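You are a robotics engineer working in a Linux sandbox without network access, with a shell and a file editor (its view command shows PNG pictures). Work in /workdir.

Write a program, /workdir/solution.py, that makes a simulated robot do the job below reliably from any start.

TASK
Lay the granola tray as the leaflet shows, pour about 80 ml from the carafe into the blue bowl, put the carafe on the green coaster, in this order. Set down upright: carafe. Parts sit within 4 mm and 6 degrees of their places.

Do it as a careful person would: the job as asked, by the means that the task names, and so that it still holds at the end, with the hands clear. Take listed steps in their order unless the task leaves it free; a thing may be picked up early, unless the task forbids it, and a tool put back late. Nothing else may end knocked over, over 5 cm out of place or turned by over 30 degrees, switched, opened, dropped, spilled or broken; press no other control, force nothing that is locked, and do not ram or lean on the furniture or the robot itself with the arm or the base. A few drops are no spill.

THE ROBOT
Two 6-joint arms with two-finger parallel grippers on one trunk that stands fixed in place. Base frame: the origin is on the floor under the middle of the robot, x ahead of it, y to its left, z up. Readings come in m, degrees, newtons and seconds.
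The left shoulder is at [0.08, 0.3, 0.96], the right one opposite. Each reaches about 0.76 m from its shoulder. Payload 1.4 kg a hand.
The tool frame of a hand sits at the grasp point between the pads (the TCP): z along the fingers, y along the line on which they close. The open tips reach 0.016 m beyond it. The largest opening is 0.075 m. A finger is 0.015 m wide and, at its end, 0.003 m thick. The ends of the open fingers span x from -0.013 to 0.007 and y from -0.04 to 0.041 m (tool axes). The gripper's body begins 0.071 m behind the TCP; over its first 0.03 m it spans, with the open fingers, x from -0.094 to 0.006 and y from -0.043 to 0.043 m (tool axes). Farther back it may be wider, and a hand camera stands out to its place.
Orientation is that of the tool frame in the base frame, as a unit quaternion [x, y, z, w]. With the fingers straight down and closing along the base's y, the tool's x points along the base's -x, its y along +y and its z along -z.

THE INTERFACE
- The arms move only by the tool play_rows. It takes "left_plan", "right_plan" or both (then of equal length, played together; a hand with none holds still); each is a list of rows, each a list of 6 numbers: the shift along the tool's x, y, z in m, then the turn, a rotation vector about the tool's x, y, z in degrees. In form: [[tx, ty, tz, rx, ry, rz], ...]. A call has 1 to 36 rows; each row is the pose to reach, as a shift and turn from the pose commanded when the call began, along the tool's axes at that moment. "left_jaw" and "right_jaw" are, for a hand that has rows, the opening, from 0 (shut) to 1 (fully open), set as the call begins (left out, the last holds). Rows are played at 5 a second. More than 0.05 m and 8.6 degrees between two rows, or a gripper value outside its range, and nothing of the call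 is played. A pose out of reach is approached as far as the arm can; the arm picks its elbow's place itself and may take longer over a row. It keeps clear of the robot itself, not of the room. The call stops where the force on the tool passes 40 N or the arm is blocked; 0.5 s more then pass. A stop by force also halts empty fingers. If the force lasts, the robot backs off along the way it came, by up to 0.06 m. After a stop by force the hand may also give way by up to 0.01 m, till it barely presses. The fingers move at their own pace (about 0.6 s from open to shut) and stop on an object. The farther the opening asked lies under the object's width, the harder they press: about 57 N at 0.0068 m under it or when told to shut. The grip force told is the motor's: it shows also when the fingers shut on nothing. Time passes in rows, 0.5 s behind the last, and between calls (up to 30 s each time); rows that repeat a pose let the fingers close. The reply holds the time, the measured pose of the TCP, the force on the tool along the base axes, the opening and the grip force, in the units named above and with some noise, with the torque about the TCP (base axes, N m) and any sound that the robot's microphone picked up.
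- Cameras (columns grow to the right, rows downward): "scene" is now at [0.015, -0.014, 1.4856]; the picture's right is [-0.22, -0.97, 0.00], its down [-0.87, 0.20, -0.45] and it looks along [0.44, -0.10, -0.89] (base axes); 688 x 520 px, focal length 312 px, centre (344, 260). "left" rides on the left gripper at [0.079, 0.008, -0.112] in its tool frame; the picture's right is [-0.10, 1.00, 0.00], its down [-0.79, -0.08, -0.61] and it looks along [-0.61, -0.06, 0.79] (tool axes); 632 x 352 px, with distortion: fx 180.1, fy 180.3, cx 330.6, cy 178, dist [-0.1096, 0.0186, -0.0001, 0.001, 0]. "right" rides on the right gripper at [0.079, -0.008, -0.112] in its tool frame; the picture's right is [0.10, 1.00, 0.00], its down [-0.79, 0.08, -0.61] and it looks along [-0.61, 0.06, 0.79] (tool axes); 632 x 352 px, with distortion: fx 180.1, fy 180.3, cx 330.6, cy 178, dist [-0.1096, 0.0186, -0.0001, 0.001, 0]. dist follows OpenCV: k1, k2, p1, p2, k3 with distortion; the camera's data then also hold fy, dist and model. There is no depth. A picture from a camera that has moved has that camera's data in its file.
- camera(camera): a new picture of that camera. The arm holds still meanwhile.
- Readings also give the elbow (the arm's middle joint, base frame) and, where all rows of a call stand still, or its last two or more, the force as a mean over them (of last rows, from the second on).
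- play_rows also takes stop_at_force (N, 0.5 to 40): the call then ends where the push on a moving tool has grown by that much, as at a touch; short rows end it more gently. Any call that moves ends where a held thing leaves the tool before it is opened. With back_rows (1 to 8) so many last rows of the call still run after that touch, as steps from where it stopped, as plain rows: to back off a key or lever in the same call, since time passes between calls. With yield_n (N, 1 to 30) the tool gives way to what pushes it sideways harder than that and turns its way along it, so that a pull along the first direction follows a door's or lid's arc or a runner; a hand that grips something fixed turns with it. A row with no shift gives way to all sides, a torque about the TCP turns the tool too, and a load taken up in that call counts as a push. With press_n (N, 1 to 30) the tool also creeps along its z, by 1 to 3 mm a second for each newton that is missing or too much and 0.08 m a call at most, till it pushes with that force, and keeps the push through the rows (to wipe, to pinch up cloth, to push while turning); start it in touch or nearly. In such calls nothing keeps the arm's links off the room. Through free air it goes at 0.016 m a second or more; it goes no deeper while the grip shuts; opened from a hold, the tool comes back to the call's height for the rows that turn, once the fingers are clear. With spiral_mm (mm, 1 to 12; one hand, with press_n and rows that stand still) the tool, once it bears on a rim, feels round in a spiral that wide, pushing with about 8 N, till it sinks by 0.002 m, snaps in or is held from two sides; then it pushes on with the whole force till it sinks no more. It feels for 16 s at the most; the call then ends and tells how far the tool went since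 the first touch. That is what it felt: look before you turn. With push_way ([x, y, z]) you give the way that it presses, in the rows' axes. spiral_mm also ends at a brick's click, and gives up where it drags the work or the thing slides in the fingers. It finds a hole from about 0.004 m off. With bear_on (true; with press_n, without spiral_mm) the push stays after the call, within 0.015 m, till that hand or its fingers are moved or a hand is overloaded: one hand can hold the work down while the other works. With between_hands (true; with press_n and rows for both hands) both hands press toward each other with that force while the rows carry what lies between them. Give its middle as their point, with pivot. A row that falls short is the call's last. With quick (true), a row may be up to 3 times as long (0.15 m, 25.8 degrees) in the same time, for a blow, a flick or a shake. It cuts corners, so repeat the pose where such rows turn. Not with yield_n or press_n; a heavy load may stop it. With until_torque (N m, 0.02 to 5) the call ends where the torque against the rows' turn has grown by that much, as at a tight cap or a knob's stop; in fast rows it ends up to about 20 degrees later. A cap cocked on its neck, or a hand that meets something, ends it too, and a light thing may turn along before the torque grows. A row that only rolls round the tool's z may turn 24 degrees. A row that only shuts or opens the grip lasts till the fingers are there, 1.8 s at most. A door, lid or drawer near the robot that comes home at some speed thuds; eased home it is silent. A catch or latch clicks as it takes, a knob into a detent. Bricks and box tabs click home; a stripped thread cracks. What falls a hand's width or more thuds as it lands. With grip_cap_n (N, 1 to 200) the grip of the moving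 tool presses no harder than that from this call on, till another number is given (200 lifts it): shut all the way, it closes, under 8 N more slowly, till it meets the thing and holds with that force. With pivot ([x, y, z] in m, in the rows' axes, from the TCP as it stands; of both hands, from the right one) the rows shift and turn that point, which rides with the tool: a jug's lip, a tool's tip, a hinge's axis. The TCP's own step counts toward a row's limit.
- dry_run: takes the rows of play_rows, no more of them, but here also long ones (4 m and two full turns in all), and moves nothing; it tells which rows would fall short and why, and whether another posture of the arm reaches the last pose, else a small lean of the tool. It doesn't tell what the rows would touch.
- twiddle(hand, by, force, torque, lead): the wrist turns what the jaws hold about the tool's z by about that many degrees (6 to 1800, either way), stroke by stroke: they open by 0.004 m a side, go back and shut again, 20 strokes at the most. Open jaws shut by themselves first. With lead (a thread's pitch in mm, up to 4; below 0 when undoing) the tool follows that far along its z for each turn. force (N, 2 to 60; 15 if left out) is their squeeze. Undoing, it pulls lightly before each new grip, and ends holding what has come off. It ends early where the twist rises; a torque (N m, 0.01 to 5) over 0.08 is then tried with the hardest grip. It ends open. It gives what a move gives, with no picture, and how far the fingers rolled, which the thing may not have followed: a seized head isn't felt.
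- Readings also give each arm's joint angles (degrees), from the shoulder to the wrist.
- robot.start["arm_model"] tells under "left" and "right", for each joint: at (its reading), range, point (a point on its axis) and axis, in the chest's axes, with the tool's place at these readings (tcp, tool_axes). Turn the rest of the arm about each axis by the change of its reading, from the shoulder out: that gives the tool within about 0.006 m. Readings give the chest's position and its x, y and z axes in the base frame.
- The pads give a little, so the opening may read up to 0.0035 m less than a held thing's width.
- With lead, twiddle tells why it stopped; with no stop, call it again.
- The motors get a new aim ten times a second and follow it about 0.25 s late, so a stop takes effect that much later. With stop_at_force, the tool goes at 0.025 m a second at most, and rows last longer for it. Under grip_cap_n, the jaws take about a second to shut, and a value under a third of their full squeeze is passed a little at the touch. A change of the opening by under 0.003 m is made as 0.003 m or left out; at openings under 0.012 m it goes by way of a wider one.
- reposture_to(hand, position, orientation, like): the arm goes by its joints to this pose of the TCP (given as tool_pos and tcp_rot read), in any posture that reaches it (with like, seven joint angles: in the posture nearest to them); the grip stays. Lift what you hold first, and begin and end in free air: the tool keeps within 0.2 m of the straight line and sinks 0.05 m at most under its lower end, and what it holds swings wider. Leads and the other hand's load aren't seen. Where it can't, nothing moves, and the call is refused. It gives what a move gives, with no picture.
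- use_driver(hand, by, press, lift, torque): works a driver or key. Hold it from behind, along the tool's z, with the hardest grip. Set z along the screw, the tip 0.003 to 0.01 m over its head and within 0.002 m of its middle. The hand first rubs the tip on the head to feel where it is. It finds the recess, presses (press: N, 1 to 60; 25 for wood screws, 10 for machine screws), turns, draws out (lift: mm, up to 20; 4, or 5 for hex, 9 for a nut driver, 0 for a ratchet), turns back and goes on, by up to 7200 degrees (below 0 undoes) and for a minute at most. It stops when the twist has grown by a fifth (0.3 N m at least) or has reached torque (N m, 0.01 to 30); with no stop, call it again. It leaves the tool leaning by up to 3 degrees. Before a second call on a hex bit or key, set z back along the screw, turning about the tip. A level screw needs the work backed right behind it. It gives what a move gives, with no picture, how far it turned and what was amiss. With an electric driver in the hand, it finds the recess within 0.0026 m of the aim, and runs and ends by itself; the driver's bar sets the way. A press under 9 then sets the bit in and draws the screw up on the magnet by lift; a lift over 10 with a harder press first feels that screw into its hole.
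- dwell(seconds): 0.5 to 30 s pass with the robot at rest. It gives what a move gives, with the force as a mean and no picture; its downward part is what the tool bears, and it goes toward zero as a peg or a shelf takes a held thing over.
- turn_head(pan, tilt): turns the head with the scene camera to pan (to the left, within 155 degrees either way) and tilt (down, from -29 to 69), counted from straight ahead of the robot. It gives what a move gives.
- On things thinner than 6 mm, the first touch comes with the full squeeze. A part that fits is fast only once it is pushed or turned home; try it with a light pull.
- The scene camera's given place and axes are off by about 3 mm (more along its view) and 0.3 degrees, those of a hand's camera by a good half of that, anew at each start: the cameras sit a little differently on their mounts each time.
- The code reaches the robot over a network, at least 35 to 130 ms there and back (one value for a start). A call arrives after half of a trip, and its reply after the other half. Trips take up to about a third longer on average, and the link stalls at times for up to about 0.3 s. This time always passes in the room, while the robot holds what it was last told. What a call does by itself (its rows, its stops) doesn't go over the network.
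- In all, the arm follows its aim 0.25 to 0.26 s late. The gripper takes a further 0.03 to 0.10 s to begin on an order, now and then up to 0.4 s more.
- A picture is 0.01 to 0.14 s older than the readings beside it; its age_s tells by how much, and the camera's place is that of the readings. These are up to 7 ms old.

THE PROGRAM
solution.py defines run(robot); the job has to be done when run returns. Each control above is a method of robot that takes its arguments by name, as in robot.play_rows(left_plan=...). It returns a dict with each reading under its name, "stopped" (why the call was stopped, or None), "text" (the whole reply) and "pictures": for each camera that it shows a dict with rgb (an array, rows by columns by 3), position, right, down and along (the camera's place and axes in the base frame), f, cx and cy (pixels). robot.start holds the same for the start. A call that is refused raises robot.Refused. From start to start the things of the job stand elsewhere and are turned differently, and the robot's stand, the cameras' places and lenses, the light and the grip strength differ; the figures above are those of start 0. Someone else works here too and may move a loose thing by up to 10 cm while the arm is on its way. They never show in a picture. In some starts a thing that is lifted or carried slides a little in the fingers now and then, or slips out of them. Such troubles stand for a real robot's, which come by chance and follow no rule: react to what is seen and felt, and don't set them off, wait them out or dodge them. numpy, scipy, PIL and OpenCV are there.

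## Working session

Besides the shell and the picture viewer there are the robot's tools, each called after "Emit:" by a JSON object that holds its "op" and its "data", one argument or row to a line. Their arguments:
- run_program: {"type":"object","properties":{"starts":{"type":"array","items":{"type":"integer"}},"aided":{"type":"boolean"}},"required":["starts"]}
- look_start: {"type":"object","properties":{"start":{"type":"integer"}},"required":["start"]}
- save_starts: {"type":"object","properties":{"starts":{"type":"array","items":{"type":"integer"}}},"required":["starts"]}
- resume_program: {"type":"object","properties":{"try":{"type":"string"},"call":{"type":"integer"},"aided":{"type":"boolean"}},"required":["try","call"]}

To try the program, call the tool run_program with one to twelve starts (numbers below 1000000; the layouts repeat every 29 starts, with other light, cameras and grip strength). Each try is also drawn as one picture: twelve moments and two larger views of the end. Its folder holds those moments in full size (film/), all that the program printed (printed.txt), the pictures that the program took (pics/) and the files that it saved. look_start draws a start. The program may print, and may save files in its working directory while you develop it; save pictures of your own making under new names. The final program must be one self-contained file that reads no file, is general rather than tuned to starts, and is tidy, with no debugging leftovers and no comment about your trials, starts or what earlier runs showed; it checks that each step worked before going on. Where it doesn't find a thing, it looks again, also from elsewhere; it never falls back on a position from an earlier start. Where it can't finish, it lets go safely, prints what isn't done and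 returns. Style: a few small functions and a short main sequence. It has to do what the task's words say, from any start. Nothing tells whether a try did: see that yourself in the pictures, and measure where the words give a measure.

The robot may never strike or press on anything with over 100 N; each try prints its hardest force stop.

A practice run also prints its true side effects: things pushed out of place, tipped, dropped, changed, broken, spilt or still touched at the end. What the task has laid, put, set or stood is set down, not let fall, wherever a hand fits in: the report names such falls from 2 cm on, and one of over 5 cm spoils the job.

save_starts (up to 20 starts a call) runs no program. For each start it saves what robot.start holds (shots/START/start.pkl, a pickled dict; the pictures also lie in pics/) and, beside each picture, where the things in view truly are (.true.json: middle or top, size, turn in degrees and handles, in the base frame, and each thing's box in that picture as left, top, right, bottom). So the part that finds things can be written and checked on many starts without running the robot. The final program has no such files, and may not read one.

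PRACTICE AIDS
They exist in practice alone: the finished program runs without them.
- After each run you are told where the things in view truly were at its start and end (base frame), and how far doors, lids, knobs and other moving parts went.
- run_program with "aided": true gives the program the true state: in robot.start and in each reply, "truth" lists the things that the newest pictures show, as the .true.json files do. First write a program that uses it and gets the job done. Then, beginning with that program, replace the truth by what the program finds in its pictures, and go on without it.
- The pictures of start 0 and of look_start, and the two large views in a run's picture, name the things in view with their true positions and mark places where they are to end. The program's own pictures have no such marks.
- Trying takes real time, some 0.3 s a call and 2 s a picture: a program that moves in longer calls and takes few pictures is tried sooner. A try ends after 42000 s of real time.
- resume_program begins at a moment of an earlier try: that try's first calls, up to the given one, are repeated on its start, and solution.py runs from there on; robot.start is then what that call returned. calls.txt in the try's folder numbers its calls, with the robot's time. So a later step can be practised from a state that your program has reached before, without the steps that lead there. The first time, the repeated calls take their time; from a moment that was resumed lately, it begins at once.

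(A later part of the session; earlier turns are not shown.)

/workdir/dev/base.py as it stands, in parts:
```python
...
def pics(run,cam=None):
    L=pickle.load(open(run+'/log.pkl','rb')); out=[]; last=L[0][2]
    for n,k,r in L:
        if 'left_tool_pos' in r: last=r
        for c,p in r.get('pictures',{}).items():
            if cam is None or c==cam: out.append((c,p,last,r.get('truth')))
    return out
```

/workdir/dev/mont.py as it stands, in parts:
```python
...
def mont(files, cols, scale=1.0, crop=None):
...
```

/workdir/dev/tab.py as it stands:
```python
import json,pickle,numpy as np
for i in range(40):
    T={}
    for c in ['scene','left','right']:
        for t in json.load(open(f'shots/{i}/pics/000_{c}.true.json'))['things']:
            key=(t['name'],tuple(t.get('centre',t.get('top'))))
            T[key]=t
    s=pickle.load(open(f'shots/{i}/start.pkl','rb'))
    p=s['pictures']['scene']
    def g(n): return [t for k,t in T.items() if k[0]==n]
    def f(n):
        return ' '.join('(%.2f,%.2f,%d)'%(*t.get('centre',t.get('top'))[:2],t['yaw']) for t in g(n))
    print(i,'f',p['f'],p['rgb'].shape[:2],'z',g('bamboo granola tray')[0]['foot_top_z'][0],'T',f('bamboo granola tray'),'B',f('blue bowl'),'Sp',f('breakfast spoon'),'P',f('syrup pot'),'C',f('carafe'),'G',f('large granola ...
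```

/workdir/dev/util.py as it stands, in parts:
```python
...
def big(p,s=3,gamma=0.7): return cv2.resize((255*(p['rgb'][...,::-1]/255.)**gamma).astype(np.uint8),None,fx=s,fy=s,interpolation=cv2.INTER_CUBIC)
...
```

```bash
cd /workdir; cat dev/see.py; echo ------; cat dev/util.py; echo -----; cat dev/base.py; echo ----; cat dev/cal1.py; echo ----; cat dev/cal3.py; echo ---; cat solution.py
```

```text
from kin import *
from scipy.ndimage import gaussian_filter1d, uniform_filter1d
def carry(T,P): return P@T[:3,:3].T+T[:3,3]
def ring(r,z,c=(0,0),n=72):
    a=np.linspace(0,2*np.pi,n,endpoint=False); return np.c_[c[0]+r*np.cos(a),c[1]+r*np.sin(a),np.full(n,z)]
def frame(hx,hy,z,n=24):
    c=np.array([(-hx,-hy,z),(hx,-hy,z),(hx,hy,z),(-hx,hy,z)]); return np.linspace(c,np.roll(c,-1,0),n,endpoint=False).reshape(-1,3)
class View:
    def __init__(s,pic,at=None):
        s.pic=pic; s.at=campose(pic) if at is None else at
        s.rgb=pic['rgb'].astype(np.float32)
        l=np.log(cv2.GaussianBlur(s.rgb,(0,0),0.7)+6)
        s.tone=np.dstack([l.mean(2),l[...,0]-l[...,1],l[...,1]-l[...,2]])
        s.K=np.array([[pic['f'],0,pic['cx']],[0,pic.get('fy',pic['f']),pic['cy']],[0,0,1]]); s.dist=np.array(pic.get('dist',np.zeros(5)),float)
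        s.free=np.ones(s.rgb.shape[:2],np.float32)
    def local(s,P): return (P-s.at[:3,3])@s.at[:3,:3]
    def pixels(s,P):
        Q=s.local(P); x,y=np.moveaxis(Q[...,:2]/np.maximum(Q[...,2:],1e-3),-1,0)
        k1,k2,p1,p2,k3=s.dist; r=x*x+y*y; g=1+r*(k1+r*(k2+r*k3))
        d=np.stack([x*g+2*p1*x*y+p2*(r+2*x*x),y*g+p1*(r+2*y*y)+2*p2*x*y],-1)
        return d*np.diag(s.K)[:2]+s.K[:2,2]
    def sample(s,img,uv):
        uv=np.clip(uv,-99,9999).astype(np.float32)
        return cv2.remap(img,uv[...,0],uv[...,1],cv2.INTER_LINEAR,borderValue=0)
    def outline(s,P,gap=3.0):
        """Points on the silhouette of the convex body P, with outward normals in the picture."""
        Q=s.local(P); front=Q[:,2]>0.25*np.hypot(Q[:,0],Q[:,1]); P,Q=P[front],Q[front]
        if len(P)<3: return np.zeros((0,3)),np.zeros((0,2))
        H=P[cv2.convexHull((Q[:,:2]/Q[:,2:]*1000).astype(np.float32),returnPoints=False)[:,0]]
        H=np.vstack([H,H[:1]]); H=np.vstack([np.linspace(H[:-1],H[1:],8,endpoint=False,axis=1).reshape(-1,3),H[:1]])
        way=np.r_[0,np.cumsum(np.minimum(norm(np.diff(s.pixels(H),axis=0),axis=1),100))]
        at=np.arange(0,way[-1],min(gap,way[-1]/24))
        pick=lambda t: np.stack([np.interp(t,way,c,period=way[-1]) for c in H.T],-1)
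        t=s.pixels(pick(at+1.5))-s.pixels(pick(at-1.5)); t/=norm(t,axis=1)[:,None]+1e-9
        return pick(at),np.c_[t[:,1],-t[:,0]]
    def edges(s,uv,n,step,reach):
        """Along each normal, the place where the tone changes by step from outside to inside."""
        t=np.arange(-reach-4,reach+4.01,0.5); line=uv[:,None]+t[:,None]*n[:,None]
        side=np.c_[-n[:,1],n[:,0]][:,None]
        get=lambda img: sum(s.sample(img,line+k*side) for k in (-1,0,1))/3
        tone=uniform_filter1d(get(s.tone),3,axis=1)
        ok=uniform_filter1d(s.sample(s.free,line),13,axis=1)[:,8:-8]>0.99
        step=np.array(step)
        jump=((tone[:,4:-12]-tone[:,12:-4])@step/(step@step))*ok
        k=np.argmax(np.minimum(jump,1.3)*(1-0.4*(t[8:-8]/(reach+2))**2),1); i=np.arange(len(k))
        rgb=get(s.rgb); inner,outer=rgb[i,k+4]+1,rgb[i,k+12]+1
        way=outer-inner*((outer*inner).sum(1)/(inner*inner).sum(1))[:,None] if step[0]==0 else outer-inner
        slope=np.einsum('ntc,nc->nt',gaussian_filter1d(rgb,1.0,axis=1,order=1),way)
        near=k[:,None]+8+np.arange(-3,4); g=np.take_along_axis(slope,near,1); g=np.maximum(g-0.6*g.max(1,keepdims=True),0)+1e-9
        return (g*t[near]).sum(1)/g.sum(1),np.clip(jump[i,k]*2.5-0.75,0,1)
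def fit(view,shapes,pivot,sigma,reaches=(24,12,6,3,3),dbg=None):
    """Small motion about pivot that lays the shapes (world points, step) on their edges."""
    x=np.zeros(6); back=inv(pivot); motion=lambda x: pivot@as_pose(x)@back
    prior=np.diag(1/np.asarray(sigma)**2) if np.ndim(sigma)==1 else inv(sigma)
    for reach in reaches:
        M=motion(x); P,N,E,W=[],[],[],[]
        for body,step in shapes:
            p,n=view.outline(carry(M,body))
            if len(p)==0: continue
            uv=view.pixels(p); seen=view.sample(view.free,uv[None])[0]>0.99
            if not seen.any(): continue
            p,n,uv=p[seen],n[seen],uv[seen]
            d,w=view.edges(uv,n,step,reach)
            P.append(carry(inv(M),p));N.append(n);E.append(uv+d[:,None]*n);W.append(w)
        if not P: return np.eye(4),0,prior,0
        P,N,E,W=map(np.concatenate,(P,N,E,W))
        miss=lambda x: ((view.pixels(carry(motion(x),P))-E)*N).sum(1)
        for scale in np.geomspace(reach/2,max(reach/8,0.6),4):
            r=miss(x); J=np.stack([(miss(x+d)-r)/1e-5 for d in np.eye(6)*1e-5],1)
            w=W/(1+(r/scale)**2)**2/max(scale,1)**2*0.5
            info=J.T@(w[:,None]*J); x=x-np.linalg.solve(info+prior,J.T@(w*r)+prior@x)
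    good=W*(np.abs(miss(x))<1.2)
    if dbg is not None: dbg.update(E=E,W=W,r=miss(x),P=carry(motion(x),P),N=N)
    return motion(x),good.sum(),info,len(W)
------
import sys; sys.path.insert(0,'/workdir/dev')
from kin import *
from base import proj,projc,rays,pics
from mont import mont
np.set_printoptions(precision=2,suppress=True,linewidth=200)
def truth_of(tr,name): return [t for t in tr if name in t['name']]
def tray_truth(tr):
    t=truth_of(tr,'bamboo')[0]; return shift(t['centre'][0],t['centre'][1],0.74)@spin(Z,rad(t['yaw']))
def circ(c,r,z,n=60):
    a=np.linspace(0,2*np.pi,n,endpoint=False); return np.c_[c[0]+r*np.cos(a),c[1]+r*np.sin(a),np.full(n,z)]
def seg(a,b,n=30): return np.linspace(a,b,n)
def rect(hx,hy,z,n=30):
    c=[(-hx,-hy,z),(hx,-hy,z),(hx,hy,z),(-hx,hy,z)]; return np.vstack([seg(c[i],c[(i+1)%4],n) for i in range(4)])
def app(T,P): return np.asarray(P)@T[:3,:3].T+T[:3,3]
def big(p,s=3,gamma=0.7): return cv2.resize((255*(p['rgb'][...,::-1]/255.)**gamma).astype(np.uint8),None,fx=s,fy=s,interpolation=cv2.INTER_CUBIC)
def dots(im,uv,s=3,col=(0,0,255),r=1):
    for u,v in uv:
        if np.isfinite(u) and abs(u)<3000 and abs(v)<3000: cv2.circle(im,(int(round((u+.5)*s*16-8)),int(round((v+.5)*s*16-8))),int(r*16),col,-1,cv2.LINE_AA,4)
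def draw(im,p,C,P,s=3,col=(0,0,255),r=1):
    Xc=app(inv(C),P); Xc=Xc[Xc[:,2]>0.3*np.hypot(Xc[:,0],Xc[:,1])]; dots(im,projc(p,Xc),s,col,r)
def plane_view(p,C,o,ex,ey,xr,yr,S=6,gamma=.8,grid=10,gain=None):
    """picture resampled on the plane o + x ex + y ey (x, y in mm)"""
    gx,gy=np.meshgrid(xr[0]+(np.arange(int((xr[1]-xr[0])*S))+.5)/S,yr[1]-(np.arange(int((yr[1]-yr[0])*S))+.5)/S)
    W=np.array(o)+gx[...,None]*1e-3*np.array(ex)+gy[...,None]*1e-3*np.array(ey)
    uv=proj(p,C,W).astype(np.float32); im=cv2.remap(p['rgb'][...,::-1].astype(np.float32),uv[...,0],uv[...,1],cv2.INTER_CUBIC).clip(0,255)
    if gain: lo,hi=np.percentile(im,gain); im=((im-lo)/(hi-lo)*255).clip(0,255)
    im=(255*(im/255)**gamma).astype(np.uint8)
    if grid:
      for x in range(int(np.ceil(xr[0]/grid))*grid,int(xr[1])+1,grid):
        for y in range(int(np.ceil(yr[0]/grid))*grid,int(yr[1])+1,grid):
            cv2.circle(im,(int((x-xr[0])*S),int((yr[1]-y)*S)),1,(0,0,255) if x==0 or y==0 else (255,0,0),-1)
    return im
def side_view(p,C,o,xr,yr,**k):
    d=np.array(o)-C[:3,3]; d[2]=0; d/=norm(d); return plane_view(p,C,o,np.cross(d,[0,0,1]),[0,0,1],xr,yr,**k)
-----
import pickle, numpy as np, cv2
from scipy.spatial.transform import Rotation as Rot

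def rv(v): return Rot.from_rotvec(np.asarray(v,float)).as_matrix()
def logR(R): return Rot.from_matrix(R).as_rotvec()
def Rz(d): return rv([0,0,np.radians(d)])
def Ry(d): return rv([0,np.radians(d),0])
def Rx(d): return rv([np.radians(d),0,0])
def pose(R,p):
    T=np.eye(4); T[:3,:3]=R; T[:3,3]=p; return T
inv=np.linalg.inv
DOWN=np.diag([-1.,1,-1])
def tool(p,az=0,lean=0,roll=0):
    return pose(Rz(az)@Ry(-lean)@DOWN@Rz(roll),p)
def reading(r,h): return pose(Rot.from_quat(r[h+'_tcp_rot']).as_matrix(),r[h+'_tool_pos'])
def campose(p):
    M=np.column_stack([p['right'],p['down'],p['along']]); u,_,v=np.linalg.svd(M)
    return pose(u@v,p['position'])
J=[0,1,3,4,5,6]
class Arm:
    def __init__(s,start,h):
        m=start['arm_model'][h]; c=np.array(start['chest position'])
        s.q0=np.radians(m['at'])[J]; s.lim=np.radians(m['range'])[J]
        s.pt=np.array(m['point'])[J]+c; a=np.array(m['axis'])[J]; s.ax=a/np.linalg.norm(a,axis=1)[:,None]
        u,_,v=np.linalg.svd(np.array(m['tool_axes']).T); s.T0=pose(u@v,np.array(m['tcp'])+c)
    def fk(s,q,full=False):
        T=np.eye(4); P=[];A=[]
        for i in range(6):
            P.append(T[:3,:3]@s.pt[i]+T[:3,3]); A.append(T[:3,:3]@s.ax[i])
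            R=cv2.Rodrigues(s.ax[i]*(q[i]-s.q0[i]))[0]
            T=T@pose(R,s.pt[i]-R@s.pt[i])
        T=T@s.T0
        return (T,np.array(P),np.array(A)) if full else T
    def jac(s,q):
        T,P,A=s.fk(q,True)
        return T,np.vstack([np.cross(A,T[:3,3]-P).T,A.T])
    def ik(s,G,q=None):
        q=s.q0.copy() if q is None else q.copy()
        for it in range(60):
            T,Jm=s.jac(q)
            e=np.r_[G[:3,3]-T[:3,3],logR(G[:3,:3]@T[:3,:3].T)]
            if np.abs(e).max()<1e-5: break
            d=np.linalg.solve(Jm.T@Jm+1e-4*np.eye(6),Jm.T@e)
            q=np.clip(q+d*min(1,0.4/np.abs(d).max()),s.lim[:,0],s.lim[:,1])
        return q,np.abs(e).max()
class Bot:
    def __init__(s,robot):
        s.r=robot; s.last=robot.start; s.log=[('start',None,robot.start)]
        s.arm={h:Arm(robot.start,h) for h in ('left','right')}
    def call(s,name,**k):
        r=getattr(s.r,name)(**k); s.log.append((name,k,r))
        if 'left_tool_pos' in r: s.last=r
        if r.get('stopped'): print('STOP',name,r['stopped'])
        return r
    def T(s,h): return reading(s.last,h)
    def q(s,h): return np.radians(s.last[h+'_joint angles'])[J]
    def move(s,h,G,step=0.03,turn=7,hold=1,**k):
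        T=s.T(h); D=inv(T)@G; w=logR(D[:3,:3])
        n=int(max(1,np.ceil(np.linalg.norm(D[:3,3])/step),np.ceil(np.degrees(np.linalg.norm(w))/turn)))
        rows=[[float(x) for x in np.r_[D[:3,3]*f,np.degrees(w)*f]] for f in np.arange(1,n+1)/n]
        rows+=[rows[-1]]*hold
        r=s.call('play_rows',**{h+'_plan':rows},**k)
        E=s.T(h); print(h,'err mm',np.round((E[:3,3]-G[:3,3])*1e3,1),'deg',np.round(np.degrees(logR(E[:3,:3]@G[:3,:3].T)),1),'F',r[h+'_ft_force'],'t',r['time_s'],list(r.get('pictures',{})))
        return r
    def cam(s,c): return s.call('camera',camera=c)
    def save(s,f='log.pkl'): pickle.dump(s.log,open(f,'wb'))
def proj(p,C,X):
    X=(np.asarray(X,float)-C[:3,3])@C[:3,:3]
    return projc(p,X)
def projc(p,X):
    x=X[...,0]/X[...,2]; y=X[...,1]/X[...,2]
    k1,k2,p1,p2,k3=p.get('dist',np.zeros(5)); r=x*x+y*y; g=1+r*(k1+r*(k2+r*k3))
    return np.stack([p['f']*(x*g+2*p1*x*y+p2*(r+2*x*x))+p['cx'],p.get('fy',p['f'])*(y*g+p1*(r+2*y*y)+2*p2*x*y)+p['cy']],-1)
def rays(p,uv):
    uv=np.asarray(uv,float).reshape(-1,1,2)
    K=np.array([[p['f'],0,p['cx']],[0,p.get('fy',p['f']),p['cy']],[0,0,1]])
    n=cv2.undistortPointsIter(uv,K,np.asarray(p.get('dist',np.zeros(5)),float),None,None,(3,50,1e-9)).reshape(-1,2)
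    return np.c_[n,np.ones(len(n))]
def pics(run,cam=None):
    L=pickle.load(open(run+'/log.pkl','rb')); out=[]; last=L[0][2]
    for n,k,r in L:
        if 'left_tool_pos' in r: last=r
        for c,p in r.get('pictures',{}).items():
            if cam is None or c==cam: out.append((c,p,last,r.get('truth')))
    return out
----
from util import *
from see import *
import time
def shapes(T,hx=.15,hy=.115,h=.02,cr=.04,cz=.012):
    return [(carry(T,np.vstack([frame(hx,hy,0),frame(hx,hy,h)])),(0,.4,.4)),(carry(T,ring(cr,cz,(-.1,-.065))),(0,-.6,-.2))]
if __name__=='__main__':
  P=[x for x in pics(sys.argv[1])][3:]
  T=tray_truth(P[0][3]); ims=[]; out=[]
  for i,(c,p,r,t) in enumerate(P):
    v=View(p); H=reading(r,c) if c!='scene' else v.at; d={}; t0=time.time()
    M,n,info,tot=fit(v,shapes(T),H,[.01]*3+[.07]*3,dbg=d)
    x=as_vec(inv(H)@inv(M)@H); ok=(d['W']>.5)&(np.abs(d['r'])<1.2)
    print(i,c,x[:3]*1e3,deg(x[3:]),int(n),tot,'rms %.2f'%d['r'][ok].std(),'sd',np.sqrt(np.diag(inv(info+1e-6*np.eye(6))))[[2,4]]*[1e3,57],'%.2f'%(time.time()-t0))
    out.append((c,v.at,inv(M)@v.at,H,info,n,r))
    if i%9==0:
        im=big(p,1.5); dots(im,d['E'][ok],1.5,(255,0,0),1); dots(im,d['E'][~ok&(d['W']>.5)],1.5,(0,0,255),1)
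        draw(im,p,inv(M)@v.at,app(T,np.vstack([circ((-.006,.012),.05,.016),circ((-.108,.068),.028,.016)])),1.5,(255,255,255),.7); ims.append(im[:400])
  cv2.imwrite('/workdir/dev/a.png',mont(ims,2,1)); pickle.dump(out,open(sys.argv[1]+'/fits.pkl','wb'))
----
from util import *
from cal2 import torque
from scipy.optimize import least_squares
def model(base,q,tau,x,mode):
    dq=x[:6].copy()
    if 'c' in mode: dq=dq+x[15:21]*tau/np.array([1,10,5,1,1,1])
    if 'b' in mode: dq=dq+x[21:27]*np.tanh(tau/0.05)
    if 'g' in mode: dq=dq+x[27:33]*(q-rad([0,35,85,40,0,0]))
    T=fk(base,q+dq)
    if 't' in mode: T=shift(*x[6:9])@T
    if 'm' in mode: T=T@as_pose(x[9:15])
    return T
for run in sys.argv[1:]:
  F=pickle.load(open(run+'/fits.pkl','rb'))
  for h in BASE:
    D=[(ik(BASE[h],H),C@inv(C0)@H,np.linalg.cholesky(inv(inv(info+np.eye(6))+np.diag([3e-4]*3+[1e-3]*3)**2)).T) for c,C0,C,H,info,n,r in F if c==h]
    taus=[torque(BASE[h],d[0]) for d in D]
    for mode in ['','t','m','tm','tmc','tmb','tmg']:
        err=lambda x:[as_vec(inv(model(BASE[h],q,t,x,mode))@Ht) for (q,Ht,L),t in zip(D,taus)]
        f=lambda x:np.r_[np.concatenate([d[2]@e for d,e in zip(D,err(x))]),x/np.r_[[.05]*6,[.01]*6,[.01]*3,[.03]*18]]
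        s=least_squares(f,np.zeros(33),loss='soft_l1'); E=np.array(err(s.x))*([1e3]*3+[57.3]*3); x=s.x
        print(h,mode,'cost %.0f'%s.cost,'med',np.median(np.abs(E),0),'\n     dq',deg(x[:6]),'t',x[6:9]*1e3,'m',x[9:12]*1e3,deg(x[12:15]),deg(x[15:][np.abs(x[15:])>1e-7]))
---
import sys,os; sys.path.insert(0,'/workdir/dev')
from kin import *
def run(robot):
    b=Bot(robot); L,R=b.arm['left'],b.arm['right']
    def see(A,*p,up=True):
        G=tool(*p); print(slack(ik(A.base,G)))
        if up: A.go(shift(z=0.06)@G,joint=True)
        A.go(G); b.cam(A.h)
    try:
        # start 10: tray (.49,-.02) bowl (.50,.28) spoon (.39,-.43,-81) pot (.49,-.34) carafe (.53,-.49)
        for A in (L,R): A.go(shift(z=0.06)@A.T())
        see(L,[0.50,0.28,0.84],0,0); see(L,[0.53,0.28,0.85],0,20); see(L,[0.58,0.28,0.84],0,0)
        L.go(tool([0.50,0.30,0.90],0,30),joint=True)
        see(L,[0.47,0.30,0.85],0,50); see(L,[0.46,0.29,0.835],0,60,up=False)
        L.go(tool([0.45,0.32,0.88],0,20),joint=True)
        see(L,[0.43,0.32,0.785],0,0);see(L,[0.40,0.32,0.785],0,0,up=False); see(L,[0.37,0.32,0.79],0,25,up=False)
        L.go(tool([0.40,0.30,0.92],0,10),joint=True); L.go(tool([0.45,0.12,0.92],-20,10),joint=True)
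        see(L,[0.50,0.02,0.80],-25,35); see(L,[0.53,0.0,0.80],-25,45,up=False); see(L,[0.58,0.04,0.81],-20,45,up=False)
        L.go(tool([0.45,0.10,0.95],-25,30),joint=True)
        see(R,[0.45,-0.42,0.82],-10,0); see(R,[0.38,-0.42,0.80],0,30); see(R,[0.35,-0.42,0.805],0,50,up=False)
        R.go(tool([0.42,-0.40,0.90],-10,30),joint=True)
        see(R,[0.46,-0.34,0.83],-5,50); see(R,[0.48,-0.47,0.84],-20,55); see(R,[0.49,-0.475,0.84],-20,65,up=False); see(R,[0.46,-0.46,0.83],-20,40,up=False)
        R.go(tool([0.42,-0.40,0.95],-10,30),joint=True)
        # hands looking at each other
        L.go(tool([0.36,0.10,0.96],-40,50),joint=True)
        for roll in (0,-60,60):
            R.go(tool([0.42,-0.06,0.93],33,0,roll),joint=True); b.cam('left'); b.cam('scene')
    finally: b.save()
```

View /workdir/start0/pics/000_scene.png

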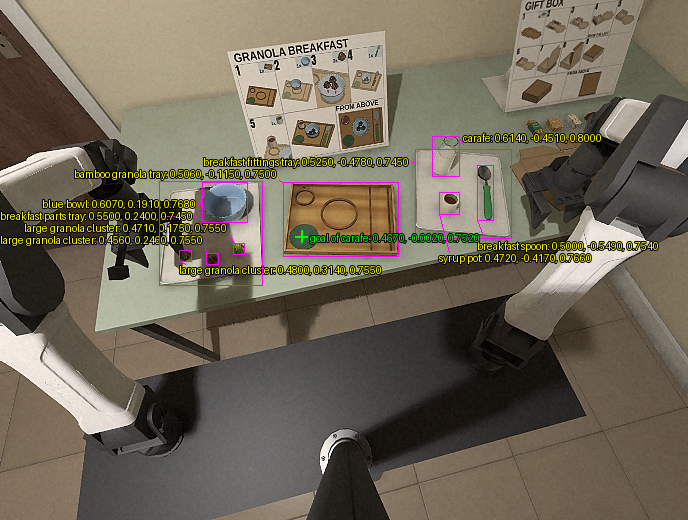

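View /workdir/dev/leaflet_top.png

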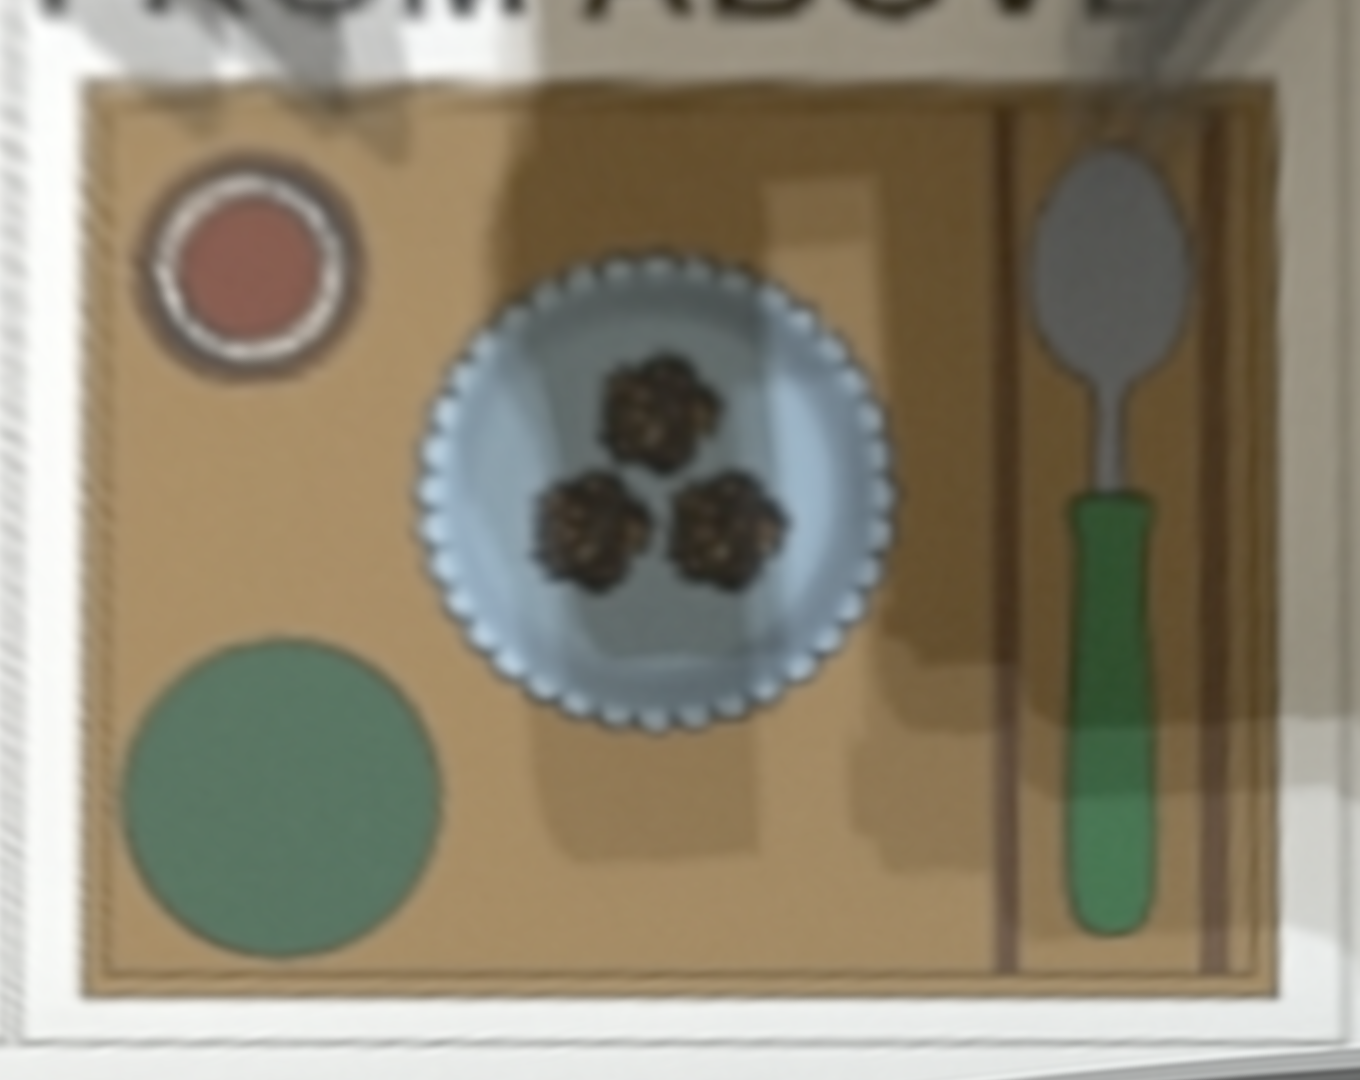

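```bash
cd /workdir; python dev/tab.py | head -32; cat dev/mont.py; cat shots/0/pics/*scene*.true.json | head -c 3000
```

```text
0 f 312.3 (520, 688) z 0.74 T (0.51,-0.12,-104) B (0.61,0.19,-94) Sp (0.50,-0.55,-19) P (0.47,-0.42,-109) C (0.61,-0.45,-109) G (0.48,0.31,-94) (0.46,0.25,-44) (0.47,0.17,6) set()
1 f 351.8 (520, 688) z 0.74 T (0.35,-0.05,-91) B (0.46,0.29,-79) Sp (0.33,-0.37,-171) P (0.42,-0.47,99) C (0.28,-0.51,99) G (0.30,0.38,-79) (0.30,0.30,-29) (0.33,0.24,21) {'breakfast leaflet'}
2 f 264.5 (520, 688) z 0.74 T (0.48,-0.10,-92) B (0.55,0.19,-84) Sp (0.43,-0.45,-105) P (0.56,-0.41,165) C (0.54,-0.55,165) G (0.41,0.29,-84) (0.40,0.22,-34) (0.42,0.15,16) {'breakfast leaflet'}
3 f 328.2 (520, 688) z 0.74 T (0.52,0.12,-97) B (0.55,0.39,-88) Sp (0.57,-0.23,177) P (0.64,-0.34,87) C (0.49,-0.35,87) G (0.41,0.50,-88) (0.39,0.43,-38) (0.41,0.36,12) {'breakfast leaflet'}
4 f 264.3 (520, 688) z 0.74 T (0.46,-0.11,-81) B (0.57,0.17,-87) Sp (0.46,-0.53,1) P (0.39,-0.42,-89) C (0.53,-0.40,-89) G (0.42,0.28,-87) (0.41,0.21,-37) (0.43,0.14,13) {'breakfast leaflet'}
5 f 336.2 (520, 688) z 0.74 T (0.54,-0.09,-93) B (0.56,0.20,-86) Sp (0.47,-0.59,3) P (0.40,-0.48,-87) C (0.54,-0.46,-87) G (0.42,0.31,-86) (0.40,0.24,-36) (0.43,0.17,14) set()
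6 f 258.1 (520, 688) z 0.74 T (0.48,-0.06,171) B (0.56,0.26,-87) Sp (0.51,-0.47,-2) P (0.45,-0.35,-92) C (0.59,-0.34,-92) G (0.42,0.37,-87) (0.41,0.30,-37) (0.43,0.23,13) set()
7 f 259.4 (520, 688) z 0.74 T (0.39,-0.09,-89) B (0.46,0.19,-90) Sp (0.46,-0.39,172) P (0.51,-0.51,82) C (0.37,-0.50,82) G (0.32,0.30,-90) (0.30,0.23,-40) (0.32,0.17,10) {'breakfast leaflet'}
8 f 311.0 (520, 688) z 0.74 T (0.47,0.03,-93) B (0.55,0.35,-91) Sp (0.52,-0.26,-172) P (0.61,-0.36,98) C (0.46,-0.39,98) G (0.42,0.47,-91) (0.40,0.40,-41) (0.42,0.33,9) {'breakfast leaflet'}
9 f 301.2 (520, 688) z 0.74 T (0.40,-0.12,-99) B (0.46,0.19,-90) Sp (0.30,-0.49,-90) P (0.42,-0.42,180) C (0.43,-0.57,180) G (0.32,0.30,-90) (0.30,0.23,-40) (0.32,0.17,10) {'breakfast leaflet'}
10 f 265.8 (520, 688) z 0.74 T (0.49,-0.02,-86) B (0.50,0.28,-90) Sp (0.39,-0.43,-81) P (0.49,-0.34,-171) C (0.53,-0.49,-171) G (0.37,0.39,-90) (0.35,0.32,-40) (0.37,0.25,10) {'breakfast leaflet'}
11 f 261.0 (520, 688) z 0.74 T (0.53,-0.10,-87) B (0.55,0.21,-88) Sp (0.60,-0.37,177) P (0.66,-0.49,87) C (0.52,-0.49,87) G (0.41,0.32,-88) (0.39,0.25,-38) (0.42,0.18,12) set()
12 f 289.3 (520, 688) z 0.74 T (0.42,-0.07,-176) B (0.51,0.19,-94) Sp (0.34,-0.46,-104) P (0.47,-0.42,166) C (0.45,-0.57,166) G (0.38,0.31,-94) (0.36,0.24,-44) (0.38,0.17,6) {'breakfast leaflet'}
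13 f 271.4 (520, 688) z 0.74 T (0.47,0.03,-157) B (0.56,0.35,-94) Sp (0.45,-0.22,-177) P (0.53,-0.33,93) C (0.38,-0.35,93) G (0.43,0.48,-94) (0.41,0.41,-44) (0.42,0.34,6) {'breakfast leaflet'}
14 f 321.2 (520, 688) z 0.74 T (0.44,0.07,9) B (0.51,0.40,-81) Sp (0.59,-0.34,84) P (0.47,-0.40,-6) C (0.47,-0.26,-6) G (0.36,0.49,-81) (0.35,0.42,-31) (0.38,0.35,19) {'breakfast leaflet', 'granola bar'}
15 f 281.7 (520, 688) z 0.74 T (0.46,-0.06,-78) B (0.50,0.25,-88) Sp (0.42,-0.49,-23) P (0.40,-0.36,-113) C (0.54,-0.41,-113) G (0.36,0.36,-88) (0.35,0.29,-38) (0.37,0.22,12) {'breakfast leaflet'}
16 f 266.0 (520, 688) z 0.74 T (0.47,0.04,13) B (0.55,0.29,-92) Sp (0.45,-0.40,-76) P (0.54,-0.30,-166) C (0.59,-0.44,-166) G (0.42,0.41,-92) (0.40,0.34,-42) (0.42,0.27,8) set()
17 f 328.1 (520, 688) z 0.74 T (0.54,-0.03,-85) B (0.55,0.25,-90) Sp (0.46,-0.43,-4) P (0.40,-0.31,-94) C (0.55,-0.30,-94) G (0.41,0.36,-90) (0.39,0.29,-40) (0.41,0.22,10) set()
18 f 342.1 (520, 688) z 0.74 T (0.37,-0.02,90) B (0.45,0.30,-93) Sp (0.55,-0.35,90) P (0.43,-0.42,0) C (0.42,-0.28,0) G (0.32,0.42,-93) (0.29,0.35,-43) (0.31,0.28,7) {'breakfast leaflet'}
19 f 326.8 (520, 688) z 0.74 T (0.48,-0.03,17) B (0.56,0.31,-90) Sp (0.58,-0.35,132) P (0.54,-0.48,42) C (0.43,-0.38,42) G (0.42,0.42,-90) (0.40,0.35,-40) (0.42,0.28,10) set()
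20 f 338.5 (520, 688) z 0.74 T (0.42,-0.13,-81) B (0.51,0.14,-90) Sp (0.44,-0.52,0) P (0.37,-0.41,-90) C (0.52,-0.39,-90) G (0.38,0.25,-90) (0.36,0.18,-40) (0.38,0.11,10) {'breakfast leaflet'}
21 f 272.4 (520, 688) z 0.74 T (0.49,-0.01,-88) B (0.55,0.28,-89) Sp (0.45,-0.42,-105) P (0.58,-0.38,165) C (0.56,-0.53,165) G (0.41,0.39,-89) (0.39,0.32,-39) (0.41,0.25,11) {'granola bar'}
22 f 278.3 (520, 688) z 0.74 T (0.38,0.08,-15) B (0.45,0.35,-93) Sp (0.46,-0.40,30) P (0.34,-0.33,-61) C (0.46,-0.24,-61) G (0.32,0.47,-93) (0.29,0.40,-43) (0.31,0.33,7) {'breakfast leaflet', 'granola bar'}
23 f 311.1 (520, 688) z 0.74 T (0.42,0.04,156) B (0.50,0.35,-90) Sp (0.40,-0.29,-157) P (0.51,-0.37,113) C (0.38,-0.43,113) G (0.36,0.46,-90) (0.34,0.39,-40) (0.36,0.32,10) {'breakfast leaflet', 'granola bar'}
24 f 313.8 (520, 688) z 0.74 T (0.46,0.04,-84) B (0.55,0.31,-98) Sp (0.48,-0.42,5) P (0.40,-0.31,-85) C (0.54,-0.28,-85) G (0.43,0.44,-98) (0.40,0.38,-48) (0.41,0.30,2) set()
25 f 258.4 (520, 688) z 0.74 T (0.44,-0.14,-105) B (0.51,0.16,-88) Sp (0.45,-0.60,-28) P (0.45,-0.47,-118) C (0.58,-0.52,-118) G (0.37,0.27,-88) (0.35,0.20,-38) (0.38,0.13,12) {'breakfast leaflet'}
26 f 258.9 (520, 688) z 0.74 T (0.43,0.03,-73) B (0.51,0.34,-81) Sp (0.50,-0.36,81) P (0.37,-0.41,-9) C (0.38,-0.27,-9) G (0.36,0.44,-81) (0.35,0.37,-31) (0.38,0.30,19) {'breakfast leaflet'}
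27 f 278.7 (520, 688) z 0.74 T (0.41,0.06,-85) B (0.51,0.37,-80) Sp (0.48,-0.27,100) P (0.38,-0.36,10) C (0.34,-0.22,10) G (0.35,0.46,-80) (0.35,0.39,-30) (0.38,0.33,20) {'granola bar'}
28 f 295.6 (520, 688) z 0.74 T (0.52,-0.10,-70) B (0.60,0.21,-85) Sp (0.45,-0.48,-86) P (0.56,-0.40,-176) C (0.58,-0.54,-176) G (0.46,0.31,-85) (0.45,0.24,-35) (0.47,0.17,15) set()
29 f 323.8 (520, 688) z 0.74 T (0.51,-0.12,-104) B (0.61,0.19,-94) Sp (0.50,-0.55,-19) P (0.47,-0.42,-109) C (0.61,-0.45,-109) G (0.48,0.31,-94) (0.46,0.25,-44) (0.47,0.17,6) set()
30 f 349.0 (520, 688) z 0.74 T (0.35,-0.05,-91) B (0.46,0.29,-79) Sp (0.33,-0.37,-171) P (0.42,-0.47,99) C (0.28,-0.51,99) G (0.30,0.38,-79) (0.30,0.30,-29) (0.33,0.24,21) {'breakfast leaflet'}
31 f 298.2 (520, 688) z 0.74 T (0.48,-0.10,-92) B (0.55,0.19,-84) Sp (0.43,-0.45,-105) P (0.56,-0.41,165) C (0.54,-0.55,165) G (0.41,0.29,-84) (0.40,0.22,-34) (0.42,0.15,16) {'breakfast leaflet'}
import sys, cv2, numpy as np
def mont(files, cols, scale=1.0, crop=None):
    ims=[]
    for f in files:
        im=cv2.imread(f) if isinstance(f,str) else f
        if crop: im=im[crop[1]:crop[3],crop[0]:crop[2]]
        im=cv2.resize(im,None,fx=scale,fy=scale,interpolation=cv2.INTER_CUBIC if scale>1 else cv2.INTER_AREA)
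        ims.append(im)
    h=max(i.shape[0] for i in ims); w=max(i.shape[1] for i in ims)
    rows=(len(ims)+cols-1)//cols
    out=np.zeros((rows*h,cols*w,3),np.uint8)
    for k,i in enumerate(ims):
        out[(k//cols)*h:(k//cols)*h+i.shape[0],(k%cols)*w:(k%cols)*w+i.shape[1]]=i
    return out
{"time_s": 0.0, "things": [{"name": "blue bowl", "centre": [0.607, 0.191, 0.768], "size": [0.12, 0.118, 0.048], "yaw": -94.0, "tilt": 0, "foot_top_z": [0.744, 0.792], "box": [202, 182, 247, 222]}, {"name": "breakfast spoon", "centre": [0.5, -0.549, 0.754], "size": [0.198, 0.041, 0.022], "yaw": -19.0, "tilt": 0, "foot_top_z": [0.743, 0.766], "box": [477, 165, 493, 220]}, {"name": "syrup pot", "centre": [0.472, -0.417, 0.766], "size": [0.045, 0.045, 0.044], "yaw": -109.0, "tilt": 0, "foot_top_z": [0.744, 0.788], "box": [439, 192, 459, 214]}, {"name": "large granola cluster", "centre": [0.48, 0.314, 0.755], "size": [0.029, 0.03, 0.023], "yaw": -94.0, "tilt": 0, "foot_top_z": [0.744, 0.767], "box": [179, 250, 191, 261]}, {"name": "large granola cluster", "centre": [0.456, 0.246, 0.755], "size": [0.029, 0.03, 0.023], "yaw": -44.0, "tilt": 0, "foot_top_z": [0.744, 0.767], "box": [206, 253, 218, 264]}, {"name": "large granola cluster", "centre": [0.471, 0.175, 0.755], "size": [0.029, 0.03, 0.023], "yaw": 6.0, "tilt": 0, "foot_top_z": [0.744, 0.767], "box": [233, 243, 244, 254]}, {"name": "bamboo granola tray", "centre": [0.506, -0.115, 0.75], "size": [0.3, 0.23, 0.02], "yaw": -104.0, "tilt": 0, "foot_top_z": [0.74, 0.76], "box": [283, 182, 398, 256]}, {"name": "carafe", "centre": [0.614, -0.451, 0.8], "size": [0.052, 0.052, 0.112], "yaw": -109.0, "tilt": 0, "foot_top_z": [0.744, 0.856], "box": [432, 136, 459, 176]}, {"name": "green coaster", "top": [0.467, -0.002, 0.752], "size": [0.072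, 0.072], "yaw": 76.0}, {"name": "breakfast parts tray", "centre": [0.55, 0.24, 0.745], "size": [0.26, 0.3, 0.011], "yaw": -94.0, "tilt": 0, "foot_top_z": [0.74, 0.751], "box": [159, 181, 262, 285]}, {"name": "breakfast fittings tray", "centre": [0.525, -0.478, 0.745], "size": [0.26, 0.3, 0.011], "yaw": -109.0, "tilt": 0, "foot_top_z": [0.74, 0.751], "box": [415, 149, 511, 238]}]}
```

```bash
cd /workdir/dev; cat > t1.py <<'E'
from util import *
P=pics('/workdir/runs/007_start10')[3:]
print([(i,c) for i,(c,p,r,t) in enumerate(P)])
ims=[]
for i in (19,21,23):
    c,p,r,t=P[i]
    ims.append(big(p,2,0.55)[:520,300:1100])
for i in (20,22,24):
    c,p,r,t=P[i]
    ims.append(big(p,3.2,0.55)[430:950,700:1500])
cv2.imwrite('a.png',mont(ims,3,0.8))
E
python t1.py
```

```text
[(0, 'left'), (1, 'left'), (2, 'left'), (3, 'left'), (4, 'left'), (5, 'left'), (6, 'left'), (7, 'left'), (8, 'left'), (9, 'left'), (10, 'left'), (11, 'right'), (12, 'right'), (13, 'right'), (14, 'right'), (15, 'right'), (16, 'right'), (17, 'right'), (18, 'left'), (19, 'scene'), (20, 'left'), (21, 'scene'), (22, 'left'), (23, 'scene')]Traceback (most recent call last):
  File "/workdir/dev/t1.py", line 9, in <module>
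    c,p,r,t=P[i]
            ~^^^
IndexError: list index out of range
```

View /workdir/dev/a.png

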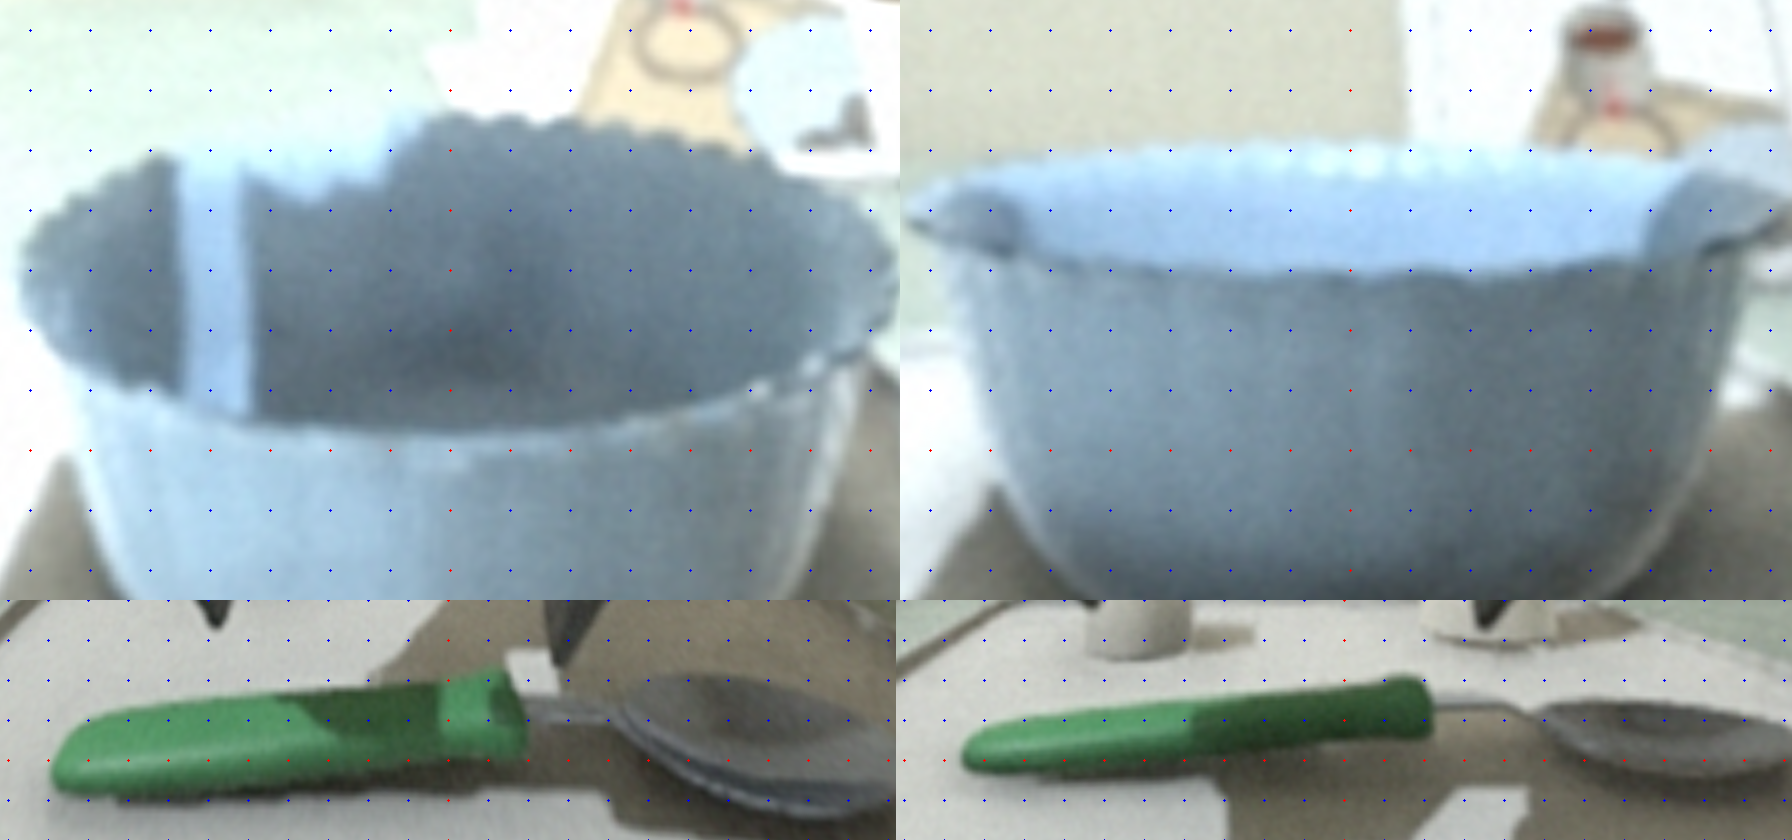

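```bash
cd /workdir/dev; cat > t1.py <<'E'
from util import *
P=pics('/workdir/runs/007_start10')[3:]
ims=[]
for i in (18,20,22):
    c,p,r,t=P[i]
    ims.append(big(p,1.5,0.5)[:400,250:948])
for i in (19,21,23):
    c,p,r,t=P[i]
    ims.append(big(p,2,0.5)[300:800,350:1048])
cv2.imwrite('a.png',mont(ims,3,0.85))
E
python t1.py
```

```text
(no output)
```

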